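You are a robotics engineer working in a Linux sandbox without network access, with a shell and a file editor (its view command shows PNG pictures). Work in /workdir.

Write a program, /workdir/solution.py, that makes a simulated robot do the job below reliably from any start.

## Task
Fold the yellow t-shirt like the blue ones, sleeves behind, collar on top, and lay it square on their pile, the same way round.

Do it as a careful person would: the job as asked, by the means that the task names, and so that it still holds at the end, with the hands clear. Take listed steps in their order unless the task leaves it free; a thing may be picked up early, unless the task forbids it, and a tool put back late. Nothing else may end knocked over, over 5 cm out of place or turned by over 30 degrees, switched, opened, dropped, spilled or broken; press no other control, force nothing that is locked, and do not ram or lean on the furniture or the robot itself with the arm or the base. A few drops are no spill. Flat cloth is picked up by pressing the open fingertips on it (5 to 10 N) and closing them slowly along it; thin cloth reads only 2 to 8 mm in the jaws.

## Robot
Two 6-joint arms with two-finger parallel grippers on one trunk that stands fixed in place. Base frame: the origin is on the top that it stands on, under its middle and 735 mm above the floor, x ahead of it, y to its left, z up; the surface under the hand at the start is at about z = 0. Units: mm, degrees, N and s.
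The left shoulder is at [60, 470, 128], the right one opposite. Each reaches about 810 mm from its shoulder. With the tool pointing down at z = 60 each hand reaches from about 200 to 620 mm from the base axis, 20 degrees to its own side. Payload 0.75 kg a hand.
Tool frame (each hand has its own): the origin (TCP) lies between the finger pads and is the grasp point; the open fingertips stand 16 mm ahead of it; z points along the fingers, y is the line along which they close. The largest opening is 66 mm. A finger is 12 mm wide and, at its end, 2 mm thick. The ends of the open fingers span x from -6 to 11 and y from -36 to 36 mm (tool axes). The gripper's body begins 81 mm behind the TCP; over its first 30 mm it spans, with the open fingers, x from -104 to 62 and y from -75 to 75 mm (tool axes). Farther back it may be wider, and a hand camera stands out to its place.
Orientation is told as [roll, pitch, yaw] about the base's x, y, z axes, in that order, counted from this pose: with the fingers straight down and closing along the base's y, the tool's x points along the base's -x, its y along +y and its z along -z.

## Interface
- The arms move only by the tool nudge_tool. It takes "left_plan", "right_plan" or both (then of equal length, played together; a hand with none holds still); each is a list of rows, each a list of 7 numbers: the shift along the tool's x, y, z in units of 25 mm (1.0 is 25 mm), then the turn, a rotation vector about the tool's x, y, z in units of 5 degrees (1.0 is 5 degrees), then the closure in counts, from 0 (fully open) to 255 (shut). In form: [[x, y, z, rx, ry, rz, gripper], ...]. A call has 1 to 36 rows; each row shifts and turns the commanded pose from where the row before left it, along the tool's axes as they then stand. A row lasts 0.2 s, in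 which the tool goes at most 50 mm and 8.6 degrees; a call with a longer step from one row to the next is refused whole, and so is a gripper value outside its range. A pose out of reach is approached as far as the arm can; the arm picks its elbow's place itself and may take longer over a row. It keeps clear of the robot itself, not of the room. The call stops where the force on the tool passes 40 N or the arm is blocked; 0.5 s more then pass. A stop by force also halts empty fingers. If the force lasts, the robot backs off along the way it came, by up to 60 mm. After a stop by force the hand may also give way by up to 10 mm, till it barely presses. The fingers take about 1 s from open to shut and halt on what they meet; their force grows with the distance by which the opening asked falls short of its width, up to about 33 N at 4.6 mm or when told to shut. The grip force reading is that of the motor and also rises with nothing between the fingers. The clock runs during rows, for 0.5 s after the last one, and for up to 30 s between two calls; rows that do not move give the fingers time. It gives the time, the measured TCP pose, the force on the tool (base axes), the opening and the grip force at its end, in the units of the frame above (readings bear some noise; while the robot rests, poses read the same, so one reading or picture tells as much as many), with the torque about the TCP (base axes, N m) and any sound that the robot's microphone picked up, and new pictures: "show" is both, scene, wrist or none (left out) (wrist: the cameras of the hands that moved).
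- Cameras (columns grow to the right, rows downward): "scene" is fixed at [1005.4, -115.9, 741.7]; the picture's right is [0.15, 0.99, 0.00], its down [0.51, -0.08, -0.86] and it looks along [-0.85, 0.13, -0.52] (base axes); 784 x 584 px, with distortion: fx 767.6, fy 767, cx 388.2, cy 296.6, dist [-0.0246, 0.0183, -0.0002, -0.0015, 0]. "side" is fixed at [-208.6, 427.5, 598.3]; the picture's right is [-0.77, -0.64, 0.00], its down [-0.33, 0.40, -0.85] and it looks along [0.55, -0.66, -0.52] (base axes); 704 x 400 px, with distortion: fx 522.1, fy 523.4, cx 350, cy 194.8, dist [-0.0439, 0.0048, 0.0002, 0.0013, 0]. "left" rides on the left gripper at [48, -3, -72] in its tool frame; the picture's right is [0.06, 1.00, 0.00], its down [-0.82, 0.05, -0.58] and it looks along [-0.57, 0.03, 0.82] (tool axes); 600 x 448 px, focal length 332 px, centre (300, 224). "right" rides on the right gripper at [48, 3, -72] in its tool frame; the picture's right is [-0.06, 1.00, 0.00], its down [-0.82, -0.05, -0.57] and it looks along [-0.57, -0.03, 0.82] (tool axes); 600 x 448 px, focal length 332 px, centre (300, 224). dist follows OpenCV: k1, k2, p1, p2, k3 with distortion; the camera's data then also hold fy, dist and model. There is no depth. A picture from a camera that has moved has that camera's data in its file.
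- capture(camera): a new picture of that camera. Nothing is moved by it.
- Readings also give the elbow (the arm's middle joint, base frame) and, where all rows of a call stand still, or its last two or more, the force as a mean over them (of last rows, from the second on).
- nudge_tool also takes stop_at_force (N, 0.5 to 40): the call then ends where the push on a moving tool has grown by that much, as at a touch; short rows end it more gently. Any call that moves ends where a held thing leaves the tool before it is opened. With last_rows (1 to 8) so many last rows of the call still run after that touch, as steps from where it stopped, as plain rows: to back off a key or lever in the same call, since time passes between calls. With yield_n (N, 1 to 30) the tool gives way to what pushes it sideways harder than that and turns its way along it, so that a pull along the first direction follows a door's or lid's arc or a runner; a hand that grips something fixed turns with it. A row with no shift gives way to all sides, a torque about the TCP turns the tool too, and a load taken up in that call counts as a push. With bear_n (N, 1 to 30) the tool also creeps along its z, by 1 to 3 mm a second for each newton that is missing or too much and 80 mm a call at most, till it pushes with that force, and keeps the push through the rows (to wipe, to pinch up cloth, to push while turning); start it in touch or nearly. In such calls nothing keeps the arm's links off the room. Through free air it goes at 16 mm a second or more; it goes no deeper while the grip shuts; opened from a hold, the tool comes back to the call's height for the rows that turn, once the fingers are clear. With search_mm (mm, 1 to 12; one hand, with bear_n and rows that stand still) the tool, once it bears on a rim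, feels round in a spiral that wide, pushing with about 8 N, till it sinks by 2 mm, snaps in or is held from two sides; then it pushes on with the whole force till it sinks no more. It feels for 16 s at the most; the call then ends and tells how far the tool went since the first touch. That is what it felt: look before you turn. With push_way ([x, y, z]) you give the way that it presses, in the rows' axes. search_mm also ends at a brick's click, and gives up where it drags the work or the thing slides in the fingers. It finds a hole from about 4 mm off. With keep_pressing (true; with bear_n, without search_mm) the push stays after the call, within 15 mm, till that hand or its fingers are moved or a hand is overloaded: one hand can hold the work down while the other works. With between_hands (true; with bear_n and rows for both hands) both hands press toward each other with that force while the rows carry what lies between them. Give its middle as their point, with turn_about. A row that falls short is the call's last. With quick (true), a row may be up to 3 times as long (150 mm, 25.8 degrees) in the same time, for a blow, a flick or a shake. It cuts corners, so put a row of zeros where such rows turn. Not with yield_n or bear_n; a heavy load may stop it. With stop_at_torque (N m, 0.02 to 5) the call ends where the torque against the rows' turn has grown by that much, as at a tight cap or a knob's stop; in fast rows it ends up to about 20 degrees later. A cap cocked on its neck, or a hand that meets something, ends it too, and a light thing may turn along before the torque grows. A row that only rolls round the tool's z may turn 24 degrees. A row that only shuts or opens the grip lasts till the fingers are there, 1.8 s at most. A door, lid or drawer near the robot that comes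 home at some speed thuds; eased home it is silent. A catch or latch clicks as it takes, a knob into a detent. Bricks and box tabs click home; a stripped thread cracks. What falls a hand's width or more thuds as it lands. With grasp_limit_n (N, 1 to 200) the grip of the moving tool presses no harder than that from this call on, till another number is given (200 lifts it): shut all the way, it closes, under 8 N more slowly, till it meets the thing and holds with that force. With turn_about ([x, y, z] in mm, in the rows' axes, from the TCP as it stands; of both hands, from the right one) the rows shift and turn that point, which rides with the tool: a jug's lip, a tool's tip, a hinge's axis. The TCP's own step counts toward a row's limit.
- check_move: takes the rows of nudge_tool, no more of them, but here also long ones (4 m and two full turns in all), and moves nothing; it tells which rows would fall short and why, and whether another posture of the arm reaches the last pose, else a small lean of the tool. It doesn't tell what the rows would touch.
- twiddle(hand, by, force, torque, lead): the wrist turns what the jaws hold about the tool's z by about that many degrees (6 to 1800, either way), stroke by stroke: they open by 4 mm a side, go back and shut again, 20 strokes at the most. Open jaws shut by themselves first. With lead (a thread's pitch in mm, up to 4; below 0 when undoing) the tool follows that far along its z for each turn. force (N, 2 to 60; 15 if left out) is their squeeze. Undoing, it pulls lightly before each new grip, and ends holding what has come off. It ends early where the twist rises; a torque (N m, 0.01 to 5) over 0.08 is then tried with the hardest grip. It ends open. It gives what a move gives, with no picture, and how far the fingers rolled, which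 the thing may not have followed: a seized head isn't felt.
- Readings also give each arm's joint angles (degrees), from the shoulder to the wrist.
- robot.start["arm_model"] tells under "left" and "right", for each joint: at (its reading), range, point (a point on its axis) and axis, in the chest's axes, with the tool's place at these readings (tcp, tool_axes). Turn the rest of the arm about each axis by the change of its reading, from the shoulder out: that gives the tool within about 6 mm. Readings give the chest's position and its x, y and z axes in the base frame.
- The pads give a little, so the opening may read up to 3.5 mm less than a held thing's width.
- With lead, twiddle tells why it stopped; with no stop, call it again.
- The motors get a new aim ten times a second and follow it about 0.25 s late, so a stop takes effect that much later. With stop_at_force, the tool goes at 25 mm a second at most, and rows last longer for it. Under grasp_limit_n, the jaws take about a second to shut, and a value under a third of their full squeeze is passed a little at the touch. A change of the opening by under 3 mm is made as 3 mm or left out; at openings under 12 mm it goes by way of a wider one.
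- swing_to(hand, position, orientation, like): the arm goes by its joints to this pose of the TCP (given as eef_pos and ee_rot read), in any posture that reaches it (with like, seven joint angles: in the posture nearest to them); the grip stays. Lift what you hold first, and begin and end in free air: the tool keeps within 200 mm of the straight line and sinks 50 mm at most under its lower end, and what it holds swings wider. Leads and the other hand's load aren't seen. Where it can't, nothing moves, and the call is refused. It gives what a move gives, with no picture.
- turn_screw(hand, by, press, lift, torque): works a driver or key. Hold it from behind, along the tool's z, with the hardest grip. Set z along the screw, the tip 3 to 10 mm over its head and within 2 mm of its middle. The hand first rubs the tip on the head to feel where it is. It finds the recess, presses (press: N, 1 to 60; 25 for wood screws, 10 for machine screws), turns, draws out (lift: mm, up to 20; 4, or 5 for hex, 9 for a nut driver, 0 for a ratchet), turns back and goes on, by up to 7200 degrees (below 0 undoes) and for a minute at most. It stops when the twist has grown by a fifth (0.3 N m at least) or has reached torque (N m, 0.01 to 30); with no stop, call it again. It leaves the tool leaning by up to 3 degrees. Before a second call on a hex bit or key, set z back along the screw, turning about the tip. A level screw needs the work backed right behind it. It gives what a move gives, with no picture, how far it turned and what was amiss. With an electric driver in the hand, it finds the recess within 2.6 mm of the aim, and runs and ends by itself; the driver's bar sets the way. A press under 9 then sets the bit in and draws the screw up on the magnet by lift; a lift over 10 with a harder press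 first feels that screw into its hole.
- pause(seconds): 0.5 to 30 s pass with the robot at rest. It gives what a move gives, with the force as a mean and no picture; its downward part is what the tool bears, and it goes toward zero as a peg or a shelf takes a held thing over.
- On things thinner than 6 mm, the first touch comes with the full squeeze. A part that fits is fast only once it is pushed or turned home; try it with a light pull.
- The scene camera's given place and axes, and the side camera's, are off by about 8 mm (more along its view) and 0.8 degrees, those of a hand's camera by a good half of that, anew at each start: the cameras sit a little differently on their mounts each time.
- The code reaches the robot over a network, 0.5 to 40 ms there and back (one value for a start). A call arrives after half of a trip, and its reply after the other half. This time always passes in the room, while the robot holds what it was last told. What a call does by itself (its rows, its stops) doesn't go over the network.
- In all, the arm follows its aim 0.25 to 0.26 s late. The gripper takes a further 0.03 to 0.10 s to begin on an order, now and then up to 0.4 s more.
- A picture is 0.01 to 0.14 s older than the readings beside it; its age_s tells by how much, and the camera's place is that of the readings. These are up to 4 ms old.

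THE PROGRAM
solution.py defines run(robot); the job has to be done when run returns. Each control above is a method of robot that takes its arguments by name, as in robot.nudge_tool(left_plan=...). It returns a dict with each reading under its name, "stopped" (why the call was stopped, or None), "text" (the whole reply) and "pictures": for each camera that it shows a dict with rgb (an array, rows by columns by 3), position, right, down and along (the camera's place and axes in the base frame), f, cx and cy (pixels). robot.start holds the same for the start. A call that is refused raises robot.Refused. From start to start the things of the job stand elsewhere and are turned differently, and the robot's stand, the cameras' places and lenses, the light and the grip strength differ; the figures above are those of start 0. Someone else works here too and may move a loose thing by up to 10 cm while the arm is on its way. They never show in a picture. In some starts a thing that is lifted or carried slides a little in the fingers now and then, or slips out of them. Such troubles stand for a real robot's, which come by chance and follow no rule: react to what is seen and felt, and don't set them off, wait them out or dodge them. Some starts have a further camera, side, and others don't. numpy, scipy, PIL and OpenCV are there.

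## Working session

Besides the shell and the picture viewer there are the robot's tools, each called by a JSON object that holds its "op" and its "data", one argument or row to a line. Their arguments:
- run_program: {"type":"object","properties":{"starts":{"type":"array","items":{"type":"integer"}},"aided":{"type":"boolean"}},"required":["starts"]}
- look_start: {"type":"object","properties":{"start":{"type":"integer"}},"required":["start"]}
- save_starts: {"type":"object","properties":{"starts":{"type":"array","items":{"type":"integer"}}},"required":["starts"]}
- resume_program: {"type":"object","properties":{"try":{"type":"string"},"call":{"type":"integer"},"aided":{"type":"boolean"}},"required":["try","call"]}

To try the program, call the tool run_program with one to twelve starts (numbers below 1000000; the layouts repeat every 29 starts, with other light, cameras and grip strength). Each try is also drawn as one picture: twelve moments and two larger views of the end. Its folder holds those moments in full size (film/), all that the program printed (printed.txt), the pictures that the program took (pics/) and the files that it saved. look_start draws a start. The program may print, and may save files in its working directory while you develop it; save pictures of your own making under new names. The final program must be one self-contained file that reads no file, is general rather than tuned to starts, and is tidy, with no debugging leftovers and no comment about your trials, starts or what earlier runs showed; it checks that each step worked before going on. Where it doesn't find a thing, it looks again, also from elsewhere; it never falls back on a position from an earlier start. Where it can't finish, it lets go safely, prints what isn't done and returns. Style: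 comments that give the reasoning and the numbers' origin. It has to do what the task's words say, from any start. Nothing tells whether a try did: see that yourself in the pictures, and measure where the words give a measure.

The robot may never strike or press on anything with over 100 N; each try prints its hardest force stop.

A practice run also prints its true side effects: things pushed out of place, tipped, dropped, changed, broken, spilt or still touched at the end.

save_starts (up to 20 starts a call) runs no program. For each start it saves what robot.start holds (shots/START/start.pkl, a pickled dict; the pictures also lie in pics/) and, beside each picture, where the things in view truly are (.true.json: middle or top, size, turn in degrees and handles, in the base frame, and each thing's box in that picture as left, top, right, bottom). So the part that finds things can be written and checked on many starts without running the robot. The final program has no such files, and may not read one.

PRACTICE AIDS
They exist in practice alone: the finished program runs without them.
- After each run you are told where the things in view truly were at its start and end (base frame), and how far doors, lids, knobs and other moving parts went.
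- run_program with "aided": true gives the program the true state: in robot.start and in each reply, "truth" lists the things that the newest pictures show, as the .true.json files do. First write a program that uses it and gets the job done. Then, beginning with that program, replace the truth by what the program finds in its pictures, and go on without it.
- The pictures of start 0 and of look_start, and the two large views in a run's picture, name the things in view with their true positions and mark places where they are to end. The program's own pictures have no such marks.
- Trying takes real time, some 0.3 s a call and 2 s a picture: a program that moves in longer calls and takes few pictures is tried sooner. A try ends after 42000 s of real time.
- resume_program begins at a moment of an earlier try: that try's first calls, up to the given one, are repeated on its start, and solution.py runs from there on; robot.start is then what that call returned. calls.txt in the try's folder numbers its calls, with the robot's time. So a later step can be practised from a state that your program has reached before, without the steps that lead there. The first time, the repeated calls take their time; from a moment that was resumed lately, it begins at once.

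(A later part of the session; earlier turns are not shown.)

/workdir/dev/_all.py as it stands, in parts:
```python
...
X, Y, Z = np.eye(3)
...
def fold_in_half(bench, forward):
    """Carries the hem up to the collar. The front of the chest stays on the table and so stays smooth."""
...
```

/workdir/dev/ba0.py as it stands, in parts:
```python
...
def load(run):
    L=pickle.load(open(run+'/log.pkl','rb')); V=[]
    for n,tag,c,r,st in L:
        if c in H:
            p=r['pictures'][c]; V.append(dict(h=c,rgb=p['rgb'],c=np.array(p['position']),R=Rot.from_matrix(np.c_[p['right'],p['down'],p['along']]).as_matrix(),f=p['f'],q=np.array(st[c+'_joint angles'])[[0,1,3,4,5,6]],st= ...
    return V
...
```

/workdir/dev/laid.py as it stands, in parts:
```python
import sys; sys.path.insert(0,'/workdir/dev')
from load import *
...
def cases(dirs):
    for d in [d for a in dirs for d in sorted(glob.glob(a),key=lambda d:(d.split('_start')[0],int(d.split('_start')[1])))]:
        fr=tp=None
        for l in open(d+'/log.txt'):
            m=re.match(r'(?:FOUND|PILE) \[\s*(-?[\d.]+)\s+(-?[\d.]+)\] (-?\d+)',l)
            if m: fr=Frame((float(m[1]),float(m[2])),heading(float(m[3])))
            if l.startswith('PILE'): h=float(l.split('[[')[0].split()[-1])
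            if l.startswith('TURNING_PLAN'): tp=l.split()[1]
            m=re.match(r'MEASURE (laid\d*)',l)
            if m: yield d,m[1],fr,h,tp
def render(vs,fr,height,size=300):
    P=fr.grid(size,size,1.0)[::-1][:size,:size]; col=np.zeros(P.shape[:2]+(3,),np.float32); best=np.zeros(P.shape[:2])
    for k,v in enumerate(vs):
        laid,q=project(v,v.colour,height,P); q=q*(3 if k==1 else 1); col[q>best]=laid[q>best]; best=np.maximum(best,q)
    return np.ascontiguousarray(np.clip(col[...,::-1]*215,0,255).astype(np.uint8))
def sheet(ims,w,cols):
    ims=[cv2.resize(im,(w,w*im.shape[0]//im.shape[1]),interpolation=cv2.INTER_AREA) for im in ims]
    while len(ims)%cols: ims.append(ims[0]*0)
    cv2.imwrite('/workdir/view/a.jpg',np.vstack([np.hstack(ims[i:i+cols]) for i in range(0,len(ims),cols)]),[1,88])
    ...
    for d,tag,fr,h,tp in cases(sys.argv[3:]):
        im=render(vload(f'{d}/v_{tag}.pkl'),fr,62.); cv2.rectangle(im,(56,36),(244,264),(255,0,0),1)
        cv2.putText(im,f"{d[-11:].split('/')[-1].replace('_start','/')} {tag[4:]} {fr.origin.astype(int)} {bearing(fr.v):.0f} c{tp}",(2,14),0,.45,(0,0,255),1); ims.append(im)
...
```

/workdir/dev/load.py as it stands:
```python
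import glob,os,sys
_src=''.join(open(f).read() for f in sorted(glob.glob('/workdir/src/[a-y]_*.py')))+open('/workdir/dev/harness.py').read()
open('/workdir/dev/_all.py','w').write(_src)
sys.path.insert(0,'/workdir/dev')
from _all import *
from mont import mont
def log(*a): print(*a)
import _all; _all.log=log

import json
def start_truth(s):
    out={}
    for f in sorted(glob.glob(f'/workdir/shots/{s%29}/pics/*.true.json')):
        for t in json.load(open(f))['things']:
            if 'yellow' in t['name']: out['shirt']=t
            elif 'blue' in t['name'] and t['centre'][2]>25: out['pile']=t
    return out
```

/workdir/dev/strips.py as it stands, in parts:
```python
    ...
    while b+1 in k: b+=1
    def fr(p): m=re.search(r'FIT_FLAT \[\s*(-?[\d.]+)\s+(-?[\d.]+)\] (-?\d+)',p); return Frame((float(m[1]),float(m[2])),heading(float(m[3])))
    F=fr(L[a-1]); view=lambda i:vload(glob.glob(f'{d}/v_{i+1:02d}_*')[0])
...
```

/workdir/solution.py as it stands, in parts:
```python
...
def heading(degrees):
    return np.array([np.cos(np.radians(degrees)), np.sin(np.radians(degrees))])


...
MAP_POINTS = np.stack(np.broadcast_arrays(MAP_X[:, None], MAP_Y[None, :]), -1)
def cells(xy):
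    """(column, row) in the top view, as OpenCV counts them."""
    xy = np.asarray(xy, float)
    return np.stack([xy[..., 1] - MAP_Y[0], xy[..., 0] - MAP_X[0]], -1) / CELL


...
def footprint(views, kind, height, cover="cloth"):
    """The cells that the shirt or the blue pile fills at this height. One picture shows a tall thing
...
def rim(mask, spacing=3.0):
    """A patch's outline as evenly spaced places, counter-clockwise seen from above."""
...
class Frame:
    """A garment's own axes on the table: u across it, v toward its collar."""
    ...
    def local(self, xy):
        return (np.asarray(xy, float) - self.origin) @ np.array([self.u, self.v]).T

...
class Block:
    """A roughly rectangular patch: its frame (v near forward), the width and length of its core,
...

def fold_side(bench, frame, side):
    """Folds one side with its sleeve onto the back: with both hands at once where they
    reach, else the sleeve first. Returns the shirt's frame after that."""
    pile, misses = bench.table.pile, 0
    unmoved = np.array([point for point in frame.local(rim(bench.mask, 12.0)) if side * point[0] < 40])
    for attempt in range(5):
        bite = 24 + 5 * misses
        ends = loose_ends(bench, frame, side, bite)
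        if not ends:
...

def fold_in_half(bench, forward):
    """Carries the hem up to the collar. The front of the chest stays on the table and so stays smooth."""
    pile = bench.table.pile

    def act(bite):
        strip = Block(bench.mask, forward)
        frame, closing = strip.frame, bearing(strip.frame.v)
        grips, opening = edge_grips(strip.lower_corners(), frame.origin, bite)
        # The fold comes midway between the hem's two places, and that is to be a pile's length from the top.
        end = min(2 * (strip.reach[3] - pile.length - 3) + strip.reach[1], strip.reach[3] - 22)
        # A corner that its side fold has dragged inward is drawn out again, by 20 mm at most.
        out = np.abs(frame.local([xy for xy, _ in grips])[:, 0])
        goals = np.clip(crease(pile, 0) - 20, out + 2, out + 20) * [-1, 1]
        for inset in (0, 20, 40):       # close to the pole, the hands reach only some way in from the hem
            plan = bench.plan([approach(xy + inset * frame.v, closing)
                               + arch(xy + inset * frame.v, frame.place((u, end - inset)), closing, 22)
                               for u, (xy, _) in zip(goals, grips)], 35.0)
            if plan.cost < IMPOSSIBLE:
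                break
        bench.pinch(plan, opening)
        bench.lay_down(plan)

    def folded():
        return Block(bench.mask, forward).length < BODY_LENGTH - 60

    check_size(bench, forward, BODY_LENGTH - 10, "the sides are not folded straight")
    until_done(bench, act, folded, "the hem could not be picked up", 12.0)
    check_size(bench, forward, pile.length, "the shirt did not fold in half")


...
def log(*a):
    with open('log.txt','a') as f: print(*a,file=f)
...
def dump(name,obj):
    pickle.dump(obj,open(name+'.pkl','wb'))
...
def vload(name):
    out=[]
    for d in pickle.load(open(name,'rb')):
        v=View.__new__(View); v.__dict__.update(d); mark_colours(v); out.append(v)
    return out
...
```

```bash
cd /workdir && cat src/b_see.py
```

```text
# ------------------------------------------------------------------ seeing
# Everything is read from a top view of the table that is put together from hand pictures.

CELL = 2.0                                   # mm a cell of the top view
MAP_X, MAP_Y = np.arange(-220, 780, CELL), np.arange(-780, 780, CELL)
MAP_POINTS = np.stack(np.broadcast_arrays(MAP_X[:, None], MAP_Y[None, :]), -1)


def cells(xy):
    """(column, row) in the top view, as OpenCV counts them."""
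    xy = np.asarray(xy, float)
    return np.stack([xy[..., 1] - MAP_Y[0], xy[..., 0] - MAP_X[0]], -1) / CELL


def places(cell):
    cell = np.asarray(cell, float)
    return np.stack([cell[..., 1] * CELL + MAP_X[0], cell[..., 0] * CELL + MAP_Y[0]], -1)


def sample(grid, xy):
    """The top view's values at places on the table."""
    c = np.rint(cells(xy)).astype(int)
    return grid[np.clip(c[..., 1], 0, grid.shape[0] - 1), np.clip(c[..., 0], 0, grid.shape[1] - 1)]


def disc(radius):
    size = 2 * int(radius) + 1
    return cv2.getStructuringElement(cv2.MORPH_ELLIPSE, (size, size))


def largest_patch(mask):
    count, labels, stats, _ = cv2.connectedComponentsWithStats(mask.astype(np.uint8))
    return labels == 1 + np.argmax(stats[1:, cv2.CC_STAT_AREA]) if count > 1 else np.zeros(mask.shape, bool)


def own_fingers(views):
    """The pixels that a camera's own open fingers hide: those that stay dark in all views."""
    light = np.percentile([v.rgb.max(2) for v in views], 85, axis=0)
    dark = cv2.morphologyEx((light < 0.55 * np.median(light[:100])).astype(np.uint8), cv2.MORPH_OPEN, disc(3))
    mask = np.zeros_like(dark)
    middle = dark.shape[1] // 2
    for half in (np.s_[:, :middle], np.s_[:, middle:]):
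        finger = np.zeros_like(dark)
        finger[half] = largest_patch(dark[half])
        if finger.any():
            cv2.fillConvexPoly(mask, cv2.convexHull(cv2.findNonZero(finger)), 1)
    return cv2.dilate(mask, disc(5)) > 0


def mark_clear(arms, view, fingers):
    """Notes on the view which pixels no part of the robot can hide."""
    other = OTHER[view.hand]
    hidden = fingers.astype(np.uint8)
    for *centre, radius in arm_balls(other, view.read[other] + arms.zero_error[other]):
        depth = (centre - view.place) @ view.axes[:, 2]
        distance = np.linalg.norm(centre - view.place)
        if depth > 0.4 * distance:       # else it is far outside the picture
            cv2.circle(hidden, tuple(np.int32(view.pixels(np.array(centre)))),
                       int((radius + 12) * view.f * distance / depth ** 2), 1, -1)
    view.clear = hidden == 0


def mark_colours(view):
    """Notes on the view its colours as shares of the table's white, which takes out the
    colour cast, and which pixels show what. In such shares of red, green and blue the
    shirt is 1 : 0.88 : 0.44, its print 1 : 0.41 : 0.32 and the pile 0.5 : 0.73 : 1."""
    rgb = cv2.GaussianBlur(view.rgb.astype(np.float32), (0, 0), 0.6)
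    low, high = rgb.min(2), rgb.max(2)
    pale = view.clear & (low > 0.68 * high)
    pale &= high >= np.percentile(high[pale], 50) if pale.any() else False
    view.colour = rgb / (np.median(rgb[pale], axis=0) if pale.any() else np.float32(200))
    # In a bright picture the shirt's red is cut off first; its green tells what it would have been.
    view.colour[..., 0] = np.maximum(view.colour[..., 0], view.colour[..., 1] / 0.88 * (rgb[..., 0] > 248))
    r, g, b = np.moveaxis(view.colour, -1, 0) + 0.02
    view.printed = (r > 1.6 * g) & (r > 0.25)
    warm = view.printed | (r > 0.97 * g) & (b < 0.72 * r) & (g > 1.25 * b) & (r > 0.12)
    # Other colours of the print and dark creases count where the shirt surrounds them.
    view.shirt = warm | ndimage.binary_fill_holes(warm) & ((b < 0.8 * g) | (b < 0.25))
    view.blue = (b > 1.35 * r) & (b > 1.12 * g)
    view.cloth = view.shirt | view.blue


def project(view, image, height, points=MAP_POINTS):
    """An image of the view laid on the level plane at this height, and how well each cell
    is seen: 0 where hidden, and the more, the nearer and the more from above."""
    points = np.dstack([points, np.full(points.shape[:2], height)])
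    pixels = view.pixels(points).astype(np.float32)
    seen = cv2.remap(view.clear.astype(np.float32), pixels, None, cv2.INTER_LINEAR) > 0.99
    distance = np.linalg.norm(points - view.place, axis=2)
    quality = seen * (view.place[2] - height) / distance * (500.0 / distance) ** 2
    return cv2.remap(image.astype(np.float32), pixels, None, cv2.INTER_LINEAR), quality.astype(np.float32)


def top_view(views, height=2.0):
    """The colours of each cell from the view that sees it best, and whether any does."""
    colour = np.zeros(MAP_POINTS.shape[:2] + (3,), np.float32)
    best = np.zeros(MAP_POINTS.shape[:2], np.float32)
    for view in views:
        laid, quality = project(view, view.colour, height)
        colour[quality > best] = laid[quality > best]
        best = np.maximum(best, quality)
    return colour, best > 0


def footprint(views, kind, height, cover="cloth"):
    """The cells that the shirt or the blue pile fills at this height. One picture shows a tall thing
    stretched away from the camera, so a cell counts only if no view sees past it. cover: what may hide it."""
    found = np.zeros(MAP_POINTS.shape[:2], bool)
    bare = found.copy()
    for view in views:
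        laid, quality = project(view, np.dstack([getattr(view, kind), getattr(view, cover)]), height)
        found |= (quality > 0) & (laid[..., 0] > 0.5)
        bare |= (quality > 0) & (laid[..., 1] < 0.5)
    return largest_patch(cv2.morphologyEx(np.uint8(found & ~bare), cv2.MORPH_OPEN, disc(2)))


def area(mask):
    return mask.sum() * CELL ** 2


def signed_distance(mask):
    """Distance to a patch's edge, below zero inside it."""
    return (ndimage.distance_transform_edt(~mask) - ndimage.distance_transform_edt(mask)) * CELL


def rim(mask, spacing=3.0):
    """A patch's outline as evenly spaced places, counter-clockwise seen from above."""
    points = places(max(cv2.findContours(np.uint8(mask), cv2.RETR_EXTERNAL, cv2.CHAIN_APPROX_NONE)[0], key=len)[:, 0])
    points = ndimage.gaussian_filter1d(points, 1.0, axis=0, mode="wrap")
    ring = np.vstack([points, points[:1]])
    along = np.r_[0, np.cumsum(np.linalg.norm(np.diff(ring, axis=0), axis=1))]
    return np.stack([np.interp(np.arange(0, along[-1], spacing), along, ring[:, k]) for k in (0, 1)], 1)


class Frame:
    """A garment's own axes on the table: u across it, v toward its collar."""

    def __init__(self, origin, forward):
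        self.origin, self.v = np.asarray(origin, float), unit(forward)
        self.u = -across(self.v)

    def place(self, uv):
        return self.origin + np.asarray(uv, float) @ np.array([self.u, self.v])

    def local(self, xy):
        return (np.asarray(xy, float) - self.origin) @ np.array([self.u, self.v]).T

    def grid(self, width, length, spacing=CELL):
        """Places that cover a rectangle about the origin: rows along v, columns along u."""
        u, v = (np.arange(-size / 2, size / 2 + 1e-6, spacing) for size in (width, length))
        return self.place(np.stack(np.broadcast_arrays(u[None, :], v[:, None]), -1))


class Block:
    """A roughly rectangular patch: its frame (v near forward), the width and length of its core,
    and how far it reaches to -u, -v, +u and +v."""

    def __init__(self, mask, forward=None):
        outline, inner = rim(mask), MAP_POINTS[mask]
        # Four times their angle is the same for all edges of a rectangle; odd bits cancel out.
        edges = np.radians(bearing((np.roll(outline, -12, axis=0) - outline).T))
        angle = np.angle(np.exp(4j * edges).sum()) / 4
        for _ in range(3):
            off = np.angle(np.exp(4j * (edges - angle))) / 4
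            angle += np.average(off, weights=np.exp(-(off / 0.17) ** 2))
        ways = heading(np.degrees(angle) + np.arange(0, 360, 90)).T
        frame = Frame((0, 0), ways[np.argmax(np.std(inner @ ways.T, axis=0) if forward is None else ways @ forward)])
        core = []
        for along in frame.local(inner).T:
            # The core is where the patch is at least half as broad as it mostly is.
            counts, marks = np.histogram(along, np.arange(along.min() - 4, along.max() + 5, 1.0))
            counts = ndimage.gaussian_filter1d(counts.astype(float), 2.0)
            core.append(marks[np.flatnonzero(counts > np.percentile(counts, 70) / 2)[[0, -1]]] + 0.5)
        self.frame = Frame(frame.place(np.mean(core, axis=1)), frame.v)
        self.width, self.length = np.ptp(core, axis=1)
        self.outline = self.frame.local(outline)
        self.reach = np.r_[-self.outline.min(0), self.outline.max(0)]
        self.fill = area(mask) / np.ptp(self.outline, axis=0).prod()

    def lower_corners(self):
        return self.frame.place([self.outline[np.argmax(self.outline @ [side, -1.2])] for side in (-1, 1)])


def fine_detail(image):
    """Light and dark lines some 3 to 8 cells wide, as shares of the brightness around them."""
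    return cv2.GaussianBlur(image, (0, 0), 1.0) / (cv2.GaussianBlur(image, (0, 0), 4.0) + 0.02) - 1


def surface_height(views, points, heights):
    """The height at which the views, laid on these places, agree best on the weave and seams."""
    scores = []
    for height in heights:
        total, weight, own = 0.0, 0.0, 0.0
        for view in views:
            laid, quality = project(view, view.colour.sum(2), height, points)
            quality = cv2.erode(quality, disc(6))
            detail = np.tanh(fine_detail(laid) / 0.02) * quality
            total, own, weight = total + detail, own + detail ** 2, weight + quality
        scores.append((total ** 2 - own).sum() / ((weight ** 2).sum() + 1e-9))
    return heights[np.argmax(ndimage.gaussian_filter1d(scores, 1.0))]


class Pile:
    """The blue pile's top: its frame, width, length and height."""

    def __init__(self, views):
        self.height = 30.0
        top = self.find(views)
        self.height = surface_height(views, top.frame.grid(top.width - 45, top.length - 45), np.arange(22.0, 100, 3))
        top = self.find(views)
        # The collar's rib and seams are the only lines on the top, so they tell its end.
        brightness = top_view(views, self.height)[0].sum(2)
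        lines = fine_detail(sample(brightness, top.frame.grid(0.55 * top.width, top.length - 36))) ** 2
        third = len(lines) // 3
        self.frame = Frame(top.frame.origin, top.frame.v * np.sign(lines[-third:].mean() - lines[:third].mean()))
        # Below the top, the rounded edges bulge some 5 mm farther out.
        self.width, self.length = top.reach[:2] + top.reach[2:] + 10
        self.area = area(self.mask)
        self.top = self.height + 10       # where it bears a load, which is up to 10 mm higher than it looks

    def find(self, views, forward=None, kind="blue"):
        """Finds where it stands now, with its collar about toward forward."""
        mask = footprint(views, kind, self.height)
        if area(mask) < 100 ** 2:
            raise Trouble("the blue pile is not in view")
        top = Block(mask, forward)
        self.mask, self.frame = mask, top.frame
        return top

    def balls(self):
        tops = self.frame.grid(self.width - 50, self.length - 60, spacing=(self.width - 50) / 4).reshape(-1, 2)
        return np.c_[tops, np.full(len(tops), self.height - 22), np.full(len(tops), 28)]


def table_limits(views):
    """The table's least and greatest x and y: where its pale top falls off along a whole line."""
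    colour, seen = top_view(views, 0.0)
    cloth = (colour.max(2) > 0.4) & ((colour[..., 2] > 1.2 * colour[..., 0]) | (colour[..., 0] > 1.5 * colour[..., 2]))
    pale = np.where(cv2.dilate(np.uint8(cloth), disc(4)), np.nan, colour.min(2) * seen)
    limits = np.zeros((2, 2))
    # The robot stands on the table, so the edges lie beyond the pole's foot and the arms' plates.
    for axis, (strip, along, inner) in enumerate([(pale[:, np.abs(MAP_Y) < 300], MAP_X, (-40, 300)),
                                                  (pale[MAP_X > 200].T, MAP_Y, (-550, 550))]):
        for end, outward in enumerate((-1, 1)):
            drop = np.nansum(np.clip(outward * (strip[:-4] - strip[4:]), 0, 0.25), axis=1)
            limits[end, axis] = along[2 + np.argmax(drop * (outward * (along[2:-2] - inner[end]) > 0))]
    return limits


def free_room(xy):
    """How far places lie from the pole's foot and the arms' plates."""
    fixed = [((0, 0), POLE_FOOT)] + [(shoulder(hand)[:2], ARM_PLATE) for hand in HANDS]
    return np.min([np.linalg.norm(xy - np.array(centre), axis=-1) - radius for centre, radius in fixed], axis=0)


class Table:
    """What the hands and the cloth have to keep clear of."""

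    def __init__(self, limits, pile, pushing=False):
        self.limits, self.pile = limits, pile
        self.balls = FIXED_BALLS if pushing else np.vstack([FIXED_BALLS, pile.balls()])
        self.room = np.minimum(free_room(MAP_POINTS), signed_distance(pile.mask) - 6)

    def inside(self, xy):
        """How far places lie inside the table's edges."""
        return np.minimum(xy - self.limits[0], self.limits[1] - xy).min(-1)
```

```bash
cd /workdir && for r in 022_start0 023_start0 024_start34 025_start60 026_start88; do echo $r; grep -n -A4 '^def crease' runs/$r/solution.py | grep return; grep -n '^CREASES\|rolled_under =' runs/$r/solution.py; done
cat > dev/ds.py <<'E'
import sys; sys.path.insert(0,'/workdir/dev')
from laid import *
out=[]
for d in [d for a in sys.argv[2:] for d in sorted(glob.glob(f'runs/{a}_*'))]:
    txt=open(d+'/log.txt').read(); L=txt.split('\nLOOK ')[1:]; st=[p.split()[1] for p in L]
    if 'fold_in_half' not in st: continue
    h=st.index('fold_in_half'); a=h-1
    while st[a-1]=='fold_side': a-=1
    def fr(p): m=re.search(r'FIT_FLAT \[\s*(-?[\d.]+)\s+(-?[\d.]+)\] (-?\d+)',p); return (float(m[1]),float(m[2])),heading(float(m[3]))
    view=lambda i:vload(glob.glob(f'{d}/v_{int(L[i].split()[0]):02d}_*')[0])
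    def neck(p):
        m=re.search(r'\]\], \[(-?\d+), (-?\d+), (-?\d+)\]',p.split('\n')[0]); return m and (float(m[1]),float(m[2]))
    r=dict(d=d,frames=[fr(L[i]) for i in range(a-1,h)],rims=[rim(footprint(view(i),'shirt',4. if i<h else 12.)) for i in range(a-1,h+1)],necks=[neck(L[i]) for i in range(a-1,h+1)],
      ends=[[eval(x) for x in re.findall(r'LOOSE_ENDS (.*) \(',L[i])] for i in range(a-1,h)],pinch=[re.findall('PINCH.*',L[i]) for i in range(a-1,h)])
    for dd,tag,f,hh,tp in cases([d]):
        r['laid']=f.local(rim(footprint(vload(f'{d}/v_{tag}.pkl'),'shirt',12.,'shirt'))); break
    out.append(r)
pickle.dump(out,open(sys.argv[1],'wb')); print(len(out))
E
time python3 dev/ds.py dev/ds.pkl 022 023 024 025 026
```

```text
022_start0
1208-    return pile.width / 2 + np.interp(v, [0, SHOULDERS], [-14, -5])
023_start0
1253-    return pile.width / 2 + np.interp(v, [0, SHOULDERS], [-14, -5])
024_start34
1309-    return pile.width / 2 + np.interp(v, [0, SHOULDERS], [-9, -5])
1321:        rolled_under = short_of(side * seen[0], CUFF[0] - 4) * (side * seen[0] > BODY_WIDTH / 2 - 10)
025_start60
1318-    return pile.width / 2 + np.interp(v, [0, SHOULDERS], CREASES)
1321:CREASES, PART, CARRY = [-15, -11], 5, 35
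1333:        rolled_under = short_of(side * seen[0], CUFF[0] - 4) * (side * seen[0] > BODY_WIDTH / 2 - 10)
026_start88
1322-    return pile.width / 2 + np.interp(v, [0, SHOULDERS], CREASES)
1325:CREASES, PART, CARRY, DRAG, PAUSE = [-17, -6], 5, 35, 25, True
1337:        rolled_under = short_of(side * seen[0], CUFF[0] - 4) * (side * seen[0] > BODY_WIDTH / 2 - 10)
51
real	1m10.828s
user	1m5.398s
sys	0m8.168s
```

```bash
cd /workdir && sed -n '/^def loose_ends/,/^def until_done/p' runs/023_start0/solution.py | head -50; cat > dev/reg.py <<'E'
import sys; sys.path.insert(0,'/workdir/dev')
from laid import *
D=pickle.load(open('dev/ds.pkl','rb'))
CR={'022':[-14,-5],'023':[-14,-5],'024':[-9,-5],'025':[-15,-11],'026':[-17,-6]}
def mask_of(r):
    m=np.zeros(MAP_POINTS.shape[:2],np.uint8); cv2.fillPoly(m,[np.int32(np.rint(cells(r)))],1); return m>0
def edge(P,s,v,w=6): return np.max(s*P[abs(P[:,1]-v)<w,0],initial=0)
rows=[]
for r in D:
    run_=r['d'][5:8]; F=Frame(*r['frames'][0]); P=F.local(r['rims'][0])
    B=Block(mask_of(r['rims'][-2]),F.v); S=Frame(r['necks'][-2],B.frame.v); Q=S.local(r['rims'][-2])+[0,425]
    K=Block(mask_of(r['rims'][-1]),F.v)
    line=f"{r['d'][5:].replace('_start','/'):8s}{'A' if F.v[0]>0 else 'B'}"
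    allends=[e for x in r['ends'] for e in x if e]
    for s in(-1,1):
        e=[x[0] for x in allends if np.sign(np.ravel(x[0])[0])==s][0]; e=np.reshape(e,(-1,2))
        line+=f" | pin{s*e[0,0]:4.0f},{e[0,1]:3.0f} +{s*(e[-1,0]-e[0,0]):2.0f} sh{edge(P,s,380,2):4.0f} ap{edge(P,s,200,3):4.0f} ->{edge(Q,s,280):3.0f}{edge(Q,s,350):4.0f}"
    line+=' | W'+''.join(f"{edge(Q,1,v)+edge(Q,-1,v):4.0f}" for v in(40,120,200,280,350))+f" K{K.width:4.0f}"
    if 'laid' in r: line+=' L'+''.join(f"{edge(r['laid'],1,v,10)+edge(r['laid'],-1,v,10):4.0f}" for v in(-80,-30,20,60))
    print(line)
E
python3 dev/reg.py
```

```text
def loose_ends(bench, frame, side, bite):
    """Where to pinch the sleeve and the hem's corner of one side, as far as they lie beyond the crease."""
    outline = frame.local(bench.outline)
    beyond = side * outline[:, 0] - crease(bench.table.pile, outline[:, 1])
    upper, lower, ends = outline[:, 1] > ARMPIT - 40, outline[:, 1] < 90, []
    if beyond[upper].max() > 22:
        ends.append(sleeve_end(outline, side))
    if beyond[lower].max() > 22:
        v = outline[np.argmax(outline @ [side, -1.2]), 1] + 18
        ends.append(np.array([side * np.max(side * outline[np.abs(outline[:, 1] - v) < 6, 0]), v]))
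    return [end - [side * (bite - 10) / 2, 0] for end in ends]


def fold_side(bench, frame, side):
    """Folds one side with its sleeve onto the back: with both hands at once where they
    reach, else the sleeve first. Returns the shirt's frame after that."""
    pile, misses = bench.table.pile, 0
    unmoved = np.array([point for point in frame.local(bench.outline[::4]) if side * point[0] < 40])
    for attempt in range(5):
        bite = 24 + 5 * misses
        ends = loose_ends(bench, frame, side, bite)
        if not ends:
            break
        ways = [folding_stops(frame.place((u, v)), frame.place((2 * side * crease(pile, v) - u, v)), bearing(frame.u), 14)
                for u, v in ends]
        plan = bench.plan(ways)
        if plan.cost > 300 and len(ways) > 1:
            plan = bench.plan(ways[:1])
        try:
            bench.pinch(plan, bite + 10)
            bench.lay_down(plan)
        except Trouble:
            bench.let_go()
            misses += 1
        bench.look()
        starts = [[*frame.place((u, BODY_LENGTH / 2 + v)), bearing(frame.v)]
                  for u, v in ((0, 0), (60, 0), (-60, 0), (0, 60), (0, -60))]
        frame, miss = fit_flat(bench.mask, starts, unmoved)
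        if miss > 20:
            raise Trouble("the shirt got rumpled while a side was folded")
    return frame


def until_done(bench, act, done, failure, height):
022/0   B | pin 188,308 +-0 sh 120 ap 151 -> 71  79 | pin 165,314 + 0 sh 147 ap 150 ->100  90 | W 129 165 169 170 170 K 172 L 175 183 187 174
022/1   A | pin 197,310 +-0 sh 128 ap 152 -> 80  80 | pin 173,338 + 0 sh 159 ap 151 -> 92  87 | W 153 161 170 171 166 K 178 L 182 196 208 202
022/11  A | pin 175,304 +-0 sh 111 ap 145 -> 96 101 | pin 149,284 + 0 sh 109 ap 145 -> 58  84 | W 148 146 146 154 185 K 171 L 160 178 200 185
022/20  A | pin 176,304 +-0 sh 144 ap 157 -> 55  63 | pin 211,322 + 0 sh 161 ap 154 -> 97  95 | W 146 158 156 152 158 K 161 L 167 180 186 164
022/26  B | pin 194,308 +-0 sh 165 ap 156 -> 76  79 | pin 180,324 + 0 sh 165 ap 152 -> 84  87 | W 122 148 157 160 166 K 167 L 187 193 200 190
022/4   A | pin 159,316 +-0 sh 132 ap 141 -> 83  85 | pin 182,309 + 0 sh 110 ap 146 -> 86  99 | W 118 140 160 170 184 K 162 L 196 199 211 207
022/8   A | pin 215,302 +-0 sh 156 ap 155 -> 84  85 | pin 182,304 + 0 sh 159 ap 154 -> 80  87 | W 156 158 164 164 172 K 168 L 161 169 182 184
022/9   B | pin 218,307 +-0 sh 148 ap 156 -> 81  82 | pin 182,306 + 0 sh 147 ap 158 -> 76  77 | W 133 157 160 158 159 K 164 L 192 200 193 176
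023/0   B | pin 211,296 +-0 sh 154 ap 161 -> 76  79 | pin 189,330 + 0 sh 147 ap 147 -> 86  86 | W 141 163 160 162 164 K 168 L 188 202 213 213
023/11  A | pin 176,321 +-0 sh 156 ap 151 -> 94  97 | pin 203,289 + 0 sh 105 ap 159 -> 61  61 | W 129 140 152 155 158 K 160 L 147 153 161 168
023/13  B | pin 191,316 +-0 sh 165 ap 160 -> 86  87 | pin 210,305 + 0 sh 126 ap 157 -> 64  69 | W 157 168 168 150 156 K 172 L 196 215 226 234
023/19  A | pin 187,339 +-0 sh 157 ap 158 -> 99 101 | pin 197,326 + 0 sh 125 ap 156 -> 71  76 | W 154 170 172 170 177 K 173 L 147 159 184 172
023/2   A | pin 198,317 +-0 sh 162 ap 156 -> 81  78 | pin 194,299 + 0 sh 161 ap 154 -> 86  77 | W 160 176 178 167 155 K 181 L 196 211 226 235
023/3   B | pin 205,315 +-0 sh 174 ap 160 -> 67  63 | pin 188,316 + 0 sh 144 ap 159 -> 90  87 | W 147 160 159 156 150 K 160 L 160 162 180 173
023/6   A | pin 197,303 +-0 sh 121 ap 152 -> 77  78 | pin 203,315 + 0 sh 125 ap 143 -> 80  90 | W 120 147 154 157 169 K 165 L 151 166 198 208
024/34  A | pin 173,314 +26 sh 132 ap 152 -> 98  93 | pin 223,311 + 0 sh 121 ap 153 -> 53  50 | W 154 166 164 151 143 K 160 L 182 184 198 195
024/36  B | pin 188,302 + 1 sh 156 ap 160 -> 83  80 | pin 173,331 +26 sh 143 ap 155 -> 65  58 | W 146 163 156 148 138 K 160 L 176 187 203 200
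024/41  A | pin 179,290 +20 sh 105 ap 151 -> 66  71 | pin 227,322 + 0 sh 159 ap 155 -> 98  99 | W 134 156 159 164 170 K 172 L 175 183 204 197
024/43  B | pin 195,322 + 4 sh 144 ap 139 -> 70  65 | pin 184,320 +15 sh 121 ap 151 -> 89  91 | W 160 171 166 159 156 K 174 L 219 235 257 243
024/44  A | pin 214,314 +-0 sh 148 ap 154 -> 92  94 | pin 176,320 +23 sh 123 ap 153 -> 77  82 | W 142 156 164 169 176 K 179 L 200 220 226 232
024/45  B | pin 176,312 +15 sh 122 ap 160 -> 89  85 | pin 196,316 + 3 sh 136 ap 154 -> 77  83 | W 177 175 169 166 168 K 184 L 203 228 261 216
024/46  B | pin 210,306 +-0 sh 145 ap 158 -> 74  82 | pin 191,324 + 8 sh 127 ap 143 -> 97 104 | W 120 151 165 171 186 K 186 L 198 207 217 216
024/47  A | pin 185,321 +14 sh 158 ap 155 -> 56  56 | pin 196,324 + 3 sh 157 ap 156 -> 91  88 | W 112 139 152 147 145 K 154 L 163 175 190 173
024/50  B | pin 191,299 + 8 sh 113 ap 151 -> 77  80 | pin 187,323 +12 sh 110 ap 150 -> 87  86 | W 117 146 158 164 166 K 174 L 188 203 216 216
024/52  A | pin 201,305 +-0 sh 120 ap 154 -> 84  94 | pin 209,319 + 0 sh 120 ap 157 -> 87  91 | W 151 158 162 171 185 K 187 L 187 204 225 234
024/56  A | pin 179,335 +20 sh 167 ap 152 -> 85  88 | pin 214,328 + 0 sh 157 ap 158 -> 78  78 | W 154 164 167 163 166 K 169 L 159 168 182 191
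024/57  B | pin 204,314 +-0 sh 130 ap 156 -> 93  92 | pin 201,328 + 0 sh 125 ap 154 -> 87  88 | W 164 184 182 180 180 K 189 L 204 233 235 234
025/60  A | pin 204,303 +-0 sh 138 ap 138 -> 89  94 | pin 197,313 + 2 sh 108 ap 153 -> 66  71 | W 130 136 143 155 166 K 175 L 188 202 217 217
025/62  A | pin 198,311 + 1 sh 115 ap 154 -> 66  69 | pin 169,310 +30 sh 154 ap 151 -> 64  65 | W 118 132 134 130 134 K 144 L 147 161 171 159
025/64  A | pin 181,309 +18 sh 110 ap 150 -> 73  74 | pin 183,314 +16 sh 121 ap 144 -> 73  81 | W 124 136 142 146 154 K 155 L 150 171 185 180
025/68  B | pin 183,309 + 2 sh 140 ap 155 -> 70  69 | pin 184,318 +15 sh 116 ap 153 -> 81  85 | W 144 151 151 151 154 K 161 L 165 176 183 179
025/72  B | pin 200,322 +-0 sh 145 ap 147 -> 76  73 | pin 174,334 +25 sh 146 ap 147 -> 76  71 | W 148 162 161 152 144 K 175 L 169 203 215 213
025/73  A | pin 204,313 +-0 sh 134 ap 156 -> 91  89 | pin 209,293 + 0 sh 130 ap 146 -> 72  79 | W 172 179 175 163 168 K 178 L 184 202 221 208
025/77  A | pin 180,316 +19 sh 132 ap 153 -> 77  80 | pin 178,309 +21 sh 118 ap 154 -> 74  76 | W 136 142 148 151 156 K 156 L 139 162 189 171
025/80  A | pin 175,330 +24 sh 141 ap 152 -> 72  66 | pin 191,327 + 8 sh 162 ap 154 -> 72  68 | W 127 144 151 145 134 K 148 L 179 203 211 214
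025/82  B | pin 183,324 +16 sh 141 ap 154 -> 76  72 | pin 208,329 + 0 sh 140 ap 156 -> 91  93 | W 168 172 170 167 165 K 177 L 182 192 200 197
025/83  A | pin 210,325 +-0 sh 145 ap 151 -> 95  97 | pin 230,319 + 0 sh 146 ap 150 -> 65  66 | W 133 154 158 160 162 K 165 L 153 165 182 191
025/84  B | pin 196,332 + 7 sh 166 ap 160 -> 74  72 | pin 184,312 +15 sh 149 ap 152 -> 65  60 | W 162 150 148 139 132 K 173 L 178 197 212 215
025/87  B | pin 174,309 +25 sh 152 ap 162 -> 57  57 | pin 183,330 +16 sh 166 ap 156 -> 68  60 | W 142 153 141 125 117 K 145 L 155 175 186 189
026/100 B | pin 203,309 +-0 sh 125 ap 154 -> 88  85 | pin 196,316 + 3 sh 117 ap 147 -> 83  82 | W 156 170 172 171 167 K 183 L 204 229 255 215
026/103 B | pin 197,318 + 2 sh 125 ap 147 -> 84  87 | pin 170,308 +29 sh 113 ap 140 -> 54  56 | W 115 142 148 138 142 K 150 L 165 180 190 183
026/105 A | pin 228,318 +-0 sh 152 ap 152 -> 71  72 | pin 193,339 + 6 sh 157 ap 152 -> 75  74 | W 116 128 140 146 146 K 157 L 177 185 196 192
026/107 A | pin 222,318 +-0 sh 163 ap 158 -> 78  76 | pin 222,322 + 0 sh 137 ap 150 -> 88  94 | W 148 158 163 166 171 K 171 L 169 175 186 189
026/88  A | pin 178,302 +21 sh 138 ap 148 -> 77  79 | pin 176,302 +23 sh 155 ap 158 -> 61  61 | W 142 143 142 138 140 K 143 L 150 156 160 165
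026/90  B | pin 184,310 + 3 sh 158 ap 160 -> 90  90 | pin 183,311 +16 sh 151 ap 155 -> 68  66 | W 150 162 162 158 156 K 170 L 186 204 214 216
026/92  A | pin 183,308 +16 sh 128 ap 154 -> 79  86 | pin 224,312 + 0 sh 129 ap 148 -> 82  84 | W 142 157 159 161 169 K 170 L 158 165 174 193
026/94  B | pin 179,305 + 6 sh 149 ap 163 -> 76  76 | pin 188,319 +11 sh 165 ap 159 -> 67  68 | W 159 153 148 142 143 K 158 L 170 182 187 170
026/95  A | pin 176,298 +23 sh 143 ap 149 -> 62  64 | pin 190,307 + 9 sh 166 ap 156 -> 72  70 | W 141 138 141 134 134 K 142 L 145 152 166 168
026/96  B | pin 213,317 +-0 sh 130 ap 154 -> 83  86 | pin 193,322 + 6 sh 117 ap 147 -> 86  95 | W 157 178 176 169 181 K 186 L 195 210 236 233
026/98  A | pin 182,319 +17 sh 115 ap 148 -> 77  87 | pin 202,314 + 0 sh 124 ap 143 -> 81  94 | W 130 140 150 158 180 K 168 L 146 168 189 201
026/99  A | pin 225,311 +-0 sh 158 ap 154 -> 56  62 | pin 180,328 +19 sh 157 ap 156 -> 83  79 | W 132 139 144 138 140 K 148 L 150 166 172 182
```

```bash
cd /workdir && cat > dev/reg2.py <<'E'
import io,contextlib
with contextlib.redirect_stdout(io.StringIO()): exec(open('/workdir/dev/reg.py').read().split('rows=[]')[0])
R=[]
for r in D:
    run_=r['d'][5:8]; F=Frame(*r['frames'][0]); P=F.local(r['rims'][0])
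    B=Block(mask_of(r['rims'][-2]),F.v); S=Frame(r['necks'][-2],B.frame.v); Q=S.local(r['rims'][-2])+[0,425]
    K=Block(mask_of(r['rims'][-1]),F.v); allends=[e for x in r['ends'] for e in x if e]
    x=dict(name=r['d'][5:],B=float(F.v[0]<0),c=2*(94+np.interp(310,[0,395],CR[run_])),ch=2*(94+CR[run_][0]),comp=0,sh=0,sl=0,K=K.width,KL=K.length,n0=F.local(r['necks'][0])[0],n1=B.frame.local(r['necks'][-2])[0],n2=K.frame.local(r['necks'][-1])[0],dsh=0,dcomp=0,dsl=0,body=edge(P,1,200)+edge(P,-1,200),hem=edge(P,1,30)+edge(P,-1,30),n=len(allends))
    top=P[P[:,1]>P[:,1].max()-16]; x['bump']=(top[:,0].min()+top[:,0].max())/2
    for s in(-1,1):
        e=[x_[0] for x_ in allends if np.sign(np.ravel(x_[0])[0])==s][0]; e=np.reshape(e,(-1,2))
        for k,v in(('comp',s*(e[-1,0]-e[0,0])),('sh',max(155-edge(P,s,380,2),0)),('sl',220-s*e[0,0])): x[k]+=v; x['d'+k]+=s*v
    for v in(40,120,200,280,350): x[f'W{v}']=edge(Q,1,v)+edge(Q,-1,v)
    for v in(-80,-30,20,60): x[f'L{v}']=edge(r['laid'],1,v,10)+edge(r['laid'],-1,v,10); x[f'K{v}']=edge(K.outline,1,v,10)+edge(K.outline,-1,v,10)
    x['Lmax']=np.ptp(r['laid'][:,0]); R.append(x)
def fit(y,*xs):
    A=np.array([[r[k] for k in xs] for r in R]).reshape(len(R),-1); m=A.mean(0); A=np.c_[A-m,np.ones(len(R))]; Y=np.array([r[y] for r in R]); w=np.linalg.lstsq(A,Y,rcond=None)[0]; s=(Y-A@w).std(ddof=len(w)); se=s*np.sqrt(np.diag(np.linalg.inv(A.T@A)))
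    print(y,f'std {Y.std():.1f} -> {s:.1f}: {w[-1]:.0f}',*[f'{a:+.2f}(±{e:.2f})*({k}-{mm:.0f})' for k,a,e,mm in zip(xs,w,se,m)])
for y in('W200','W280','W350'): fit(y,'c','comp','sh','sl','B')
fit('W40','ch','B','hem'); fit('W120','ch','B','hem','comp')
fit('n0','bump'); fit('n0','dsh','dsl'); fit('n1','n0','dsh','dcomp','dsl'); fit('n1','bump','dsh','dcomp','dsl'); fit('n2','n1')
fit('K','W40','W120','W280','W350','B')
for y in('L-80','L-30','L20','L60','Lmax'): fit(y,'W40','W120','W200','W350','B'); fit(y,'K-80','K20','K60','B')
E
python3 dev/reg2.py
```

```text
W200 std 11.0 -> 8.8: 158 +0.66(±0.30)*(c-172) -0.27(±0.11)*(comp-13) +0.04(±0.05)*(sh-35) -0.11(±0.06)*(sl-55) +6.21(±2.54)*(B-0)
W280 std 12.1 -> 8.3: 156 +0.70(±0.28)*(c-172) -0.43(±0.11)*(comp-13) +0.13(±0.04)*(sh-35) -0.10(±0.06)*(sl-55) +2.14(±2.39)*(B-0)
W350 std 16.0 -> 9.6: 159 +0.79(±0.33)*(c-172) -0.62(±0.12)*(comp-13) +0.28(±0.05)*(sh-35) -0.05(±0.07)*(sl-55) -2.31(±2.76)*(B-0)
W40 std 16.2 -> 16.3: 142 +0.17(±0.40)*(ch-160) +6.68(±4.73)*(B-0) +0.17(±0.27)*(hem-305)
W120 std 13.2 -> 11.3: 155 +0.57(±0.28)*(ch-160) +9.62(±3.29)*(B-0) +0.13(±0.19)*(hem-305) -0.32(±0.12)*(comp-13)
n0 std 7.0 -> 7.1: -0 +0.09(±0.21)*(bump--0)
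n0 std 7.0 -> 5.5: -0 +0.26(±0.04)*(dsh-3) -0.02(±0.03)*(dsl-1)
n1 std 9.0 -> 6.9: 0 +0.98(±0.19)*(n0--0) -0.09(±0.08)*(dsh-3) +0.20(±0.12)*(dcomp-1) -0.06(±0.06)*(dsl-1)
n1 std 9.0 -> 8.8: 0 +0.06(±0.27)*(bump--0) +0.18(±0.07)*(dsh-3) +0.10(±0.15)*(dcomp-1) -0.04(±0.08)*(dsl-1)
n2 std 8.4 -> 4.3: -0 +0.81(±0.07)*(n1-0)
K std 12.1 -> 5.4: 167 +0.22(±0.09)*(W40-142) -0.04(±0.15)*(W120-155) +0.55(±0.19)*(W280-156) +0.20(±0.12)*(W350-159) +5.06(±1.78)*(B-0)
L-80 std 19.4 -> 14.4: 174 +0.20(±0.26)*(W40-142) -0.88(±0.67)*(W120-155) +1.64(±0.65)*(W200-158) +0.01(±0.18)*(W350-159) +17.33(±4.89)*(B-0)
L-80 std 19.4 -> 13.5: 174 +0.85(±0.23)*(K-80-165) -0.08(±0.54)*(K20-171) +0.18(±0.47)*(K60-171) +13.49(±3.93)*(B-0)
L-30 std 21.6 -> 16.6: 188 +0.28(±0.30)*(W40-142) -0.79(±0.77)*(W120-155) +1.48(±0.75)*(W200-158) +0.04(±0.21)*(W350-159) +19.32(±5.65)*(B-0)
L-30 std 21.6 -> 14.9: 188 +0.76(±0.26)*(K-80-165) +0.24(±0.59)*(K20-171) +0.07(±0.51)*(K60-171) +15.28(±4.34)*(B-0)
L20 std 23.3 -> 18.6: 201 +0.32(±0.33)*(W40-142) -0.45(±0.86)*(W120-155) +1.09(±0.84)*(W200-158) +0.21(±0.24)*(W350-159) +15.92(±6.30)*(B-0)
L20 std 23.3 -> 16.1: 201 +0.69(±0.28)*(K-80-165) +0.65(±0.64)*(K20-171) -0.07(±0.55)*(K60-171) +11.65(±4.68)*(B-0)
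L60 std 22.1 -> 19.2: 198 +0.22(±0.34)*(W40-142) -0.49(±0.89)*(W120-155) +1.22(±0.87)*(W200-158) +0.14(±0.25)*(W350-159) +9.11(±6.53)*(B-0)
L60 std 22.1 -> 16.1: 198 +0.78(±0.28)*(K-80-165) -0.56(±0.64)*(K20-171) +1.09(±0.56)*(K60-171) +4.72(±4.70)*(B-0)
Lmax std 22.2 -> 17.7: 207 +0.21(±0.32)*(W40-142) -0.23(±0.82)*(W120-155) +1.00(±0.80)*(W200-158) +0.22(±0.23)*(W350-159) +11.43(±6.01)*(B-0)
Lmax std 22.2 -> 15.1: 207 +0.72(±0.26)*(K-80-165) +0.39(±0.60)*(K20-171) +0.21(±0.52)*(K60-171) +7.83(±4.39)*(B-0)
```

```bash
cd /workdir && cat > dev/flipv.py <<'E'
import sys; sys.path.insert(0,'/workdir/dev')
from laid import *
ims=[]
for a in sys.argv[1:]:
    d='runs/'+a.replace('/','_start'); txt=open(d+'/log.txt').read()
    d,tag,fr,h,tp=next(cases([d]))
    fh=sorted(glob.glob(d+'/v_*fold_in_half.pkl'))[0]; k=int(fh.split('v_')[1][:2])
    v0=vload(glob.glob(f'{d}/v_{k-1:02d}_*')[0]); B0=Block(footprint(v0,'shirt',4.),-fr.v)
    vs=vload(fh); B=Block(footprint(vs,'shirt',12.),-fr.v)
    a0=render(v0,B0.frame,10.,460)[:,115:345]; a0=cv2.resize(a0,(150,300),interpolation=cv2.INTER_AREA)
    a1=render(vs,B.frame,20.)[:,30:270].copy(); a2=render(vload(f'{d}/v_{tag}.pkl'),fr,62.)[:,10:290].copy()
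    p=re.findall('PINCH.*',txt.split('MEASURE')[0])[-1]
    for x,y in re.findall(r'tip\[\s*(-?[\d.]+)\s+(-?[\d.]+)',p):
        u,v=B.frame.local((float(x),float(y))); cv2.circle(a1,(int(120+u),int(150-v)),3,(0,0,255),-1)
    print(a,p)
    ims.append(cv2.putText(np.hstack([a0,a1,a2]),a,(150,14),0,.5,(0,0,255),1))
sheet(ims,600,3)
E
python3 dev/flipv.py 024/43 023/13 026/100 025/80 024/45 022/4 023/11 023/19 026/92 025/83 024/56 022/0
```

```text
024/43 PINCH l w8.7 tip[365. 161.   6.] tilt[16. -0.] el104 r w7.6 tip[309.  50.  14.] tilt[-35.  -0.] el93
023/13 PINCH l w7.8 tip[323. 112.   8.] tilt[16. -1.] el105 r w6.9 tip[297. -10.   9.] tilt[-35.  -0.] el108
026/100 PINCH l w8.1 tip[366. 154.   8.] tilt[ 8. -1.] el100 r w6.6 tip[348.  15.   6.] tilt[25.  0.] el84
025/80 PINCH l w7.7 tip[344. -39.   9.] tilt[25. -0.] el74 r w2.9 tip[ 340. -151.   13.] tilt[-25.  -1.] el118
024/45 PINCH r w5.3 tip[311.  23.   5.] tilt[8. 1.] el68 l w7.2 tip[300. 152.  12.] tilt[25. -0.] el124
022/4 PINCH r w6.2 tip[333. -56.   9.] tilt[-25.  -1.] el103 l w6.5 tip[332.  81.  11.] tilt[ 8. -0.] el92
023/11 PINCH r w8.2 tip[338.  -7.   8.] tilt[-25.  -0.] el88 l w6.9 tip[324. 111.   9.] tilt[16. -0.] el107
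023/19 PINCH l w6.5 tip[343.  83.   3.] tilt[16. -1.] el98 r w7.1 tip[342. -48.   9.] tilt[25.  0.] el98
026/92 PINCH r w7.8 tip[336. -72.   9.] tilt[-25.  -0.] el106 l w7.5 tip[360.  49.  15.] tilt[15. -0.] el85
025/83 PINCH l w7.4 tip[342.  59.  12.] tilt[16. -0.] el93 r w5.6 tip[346. -66.  10.] tilt[25.  1.] el101
024/56 PINCH r w8.0 tip[ 324. -112.    9.] tilt[-25.  -0.] el114 l w6.8 tip[339.  14.  10.] tilt[ 7. -1.] el73
022/0 PINCH l w6.8 tip[288.  88.  14.] tilt[-25.   0.] el114 r w7.8 tip[279. -38.   8.] tilt[16.  0.] el98
```

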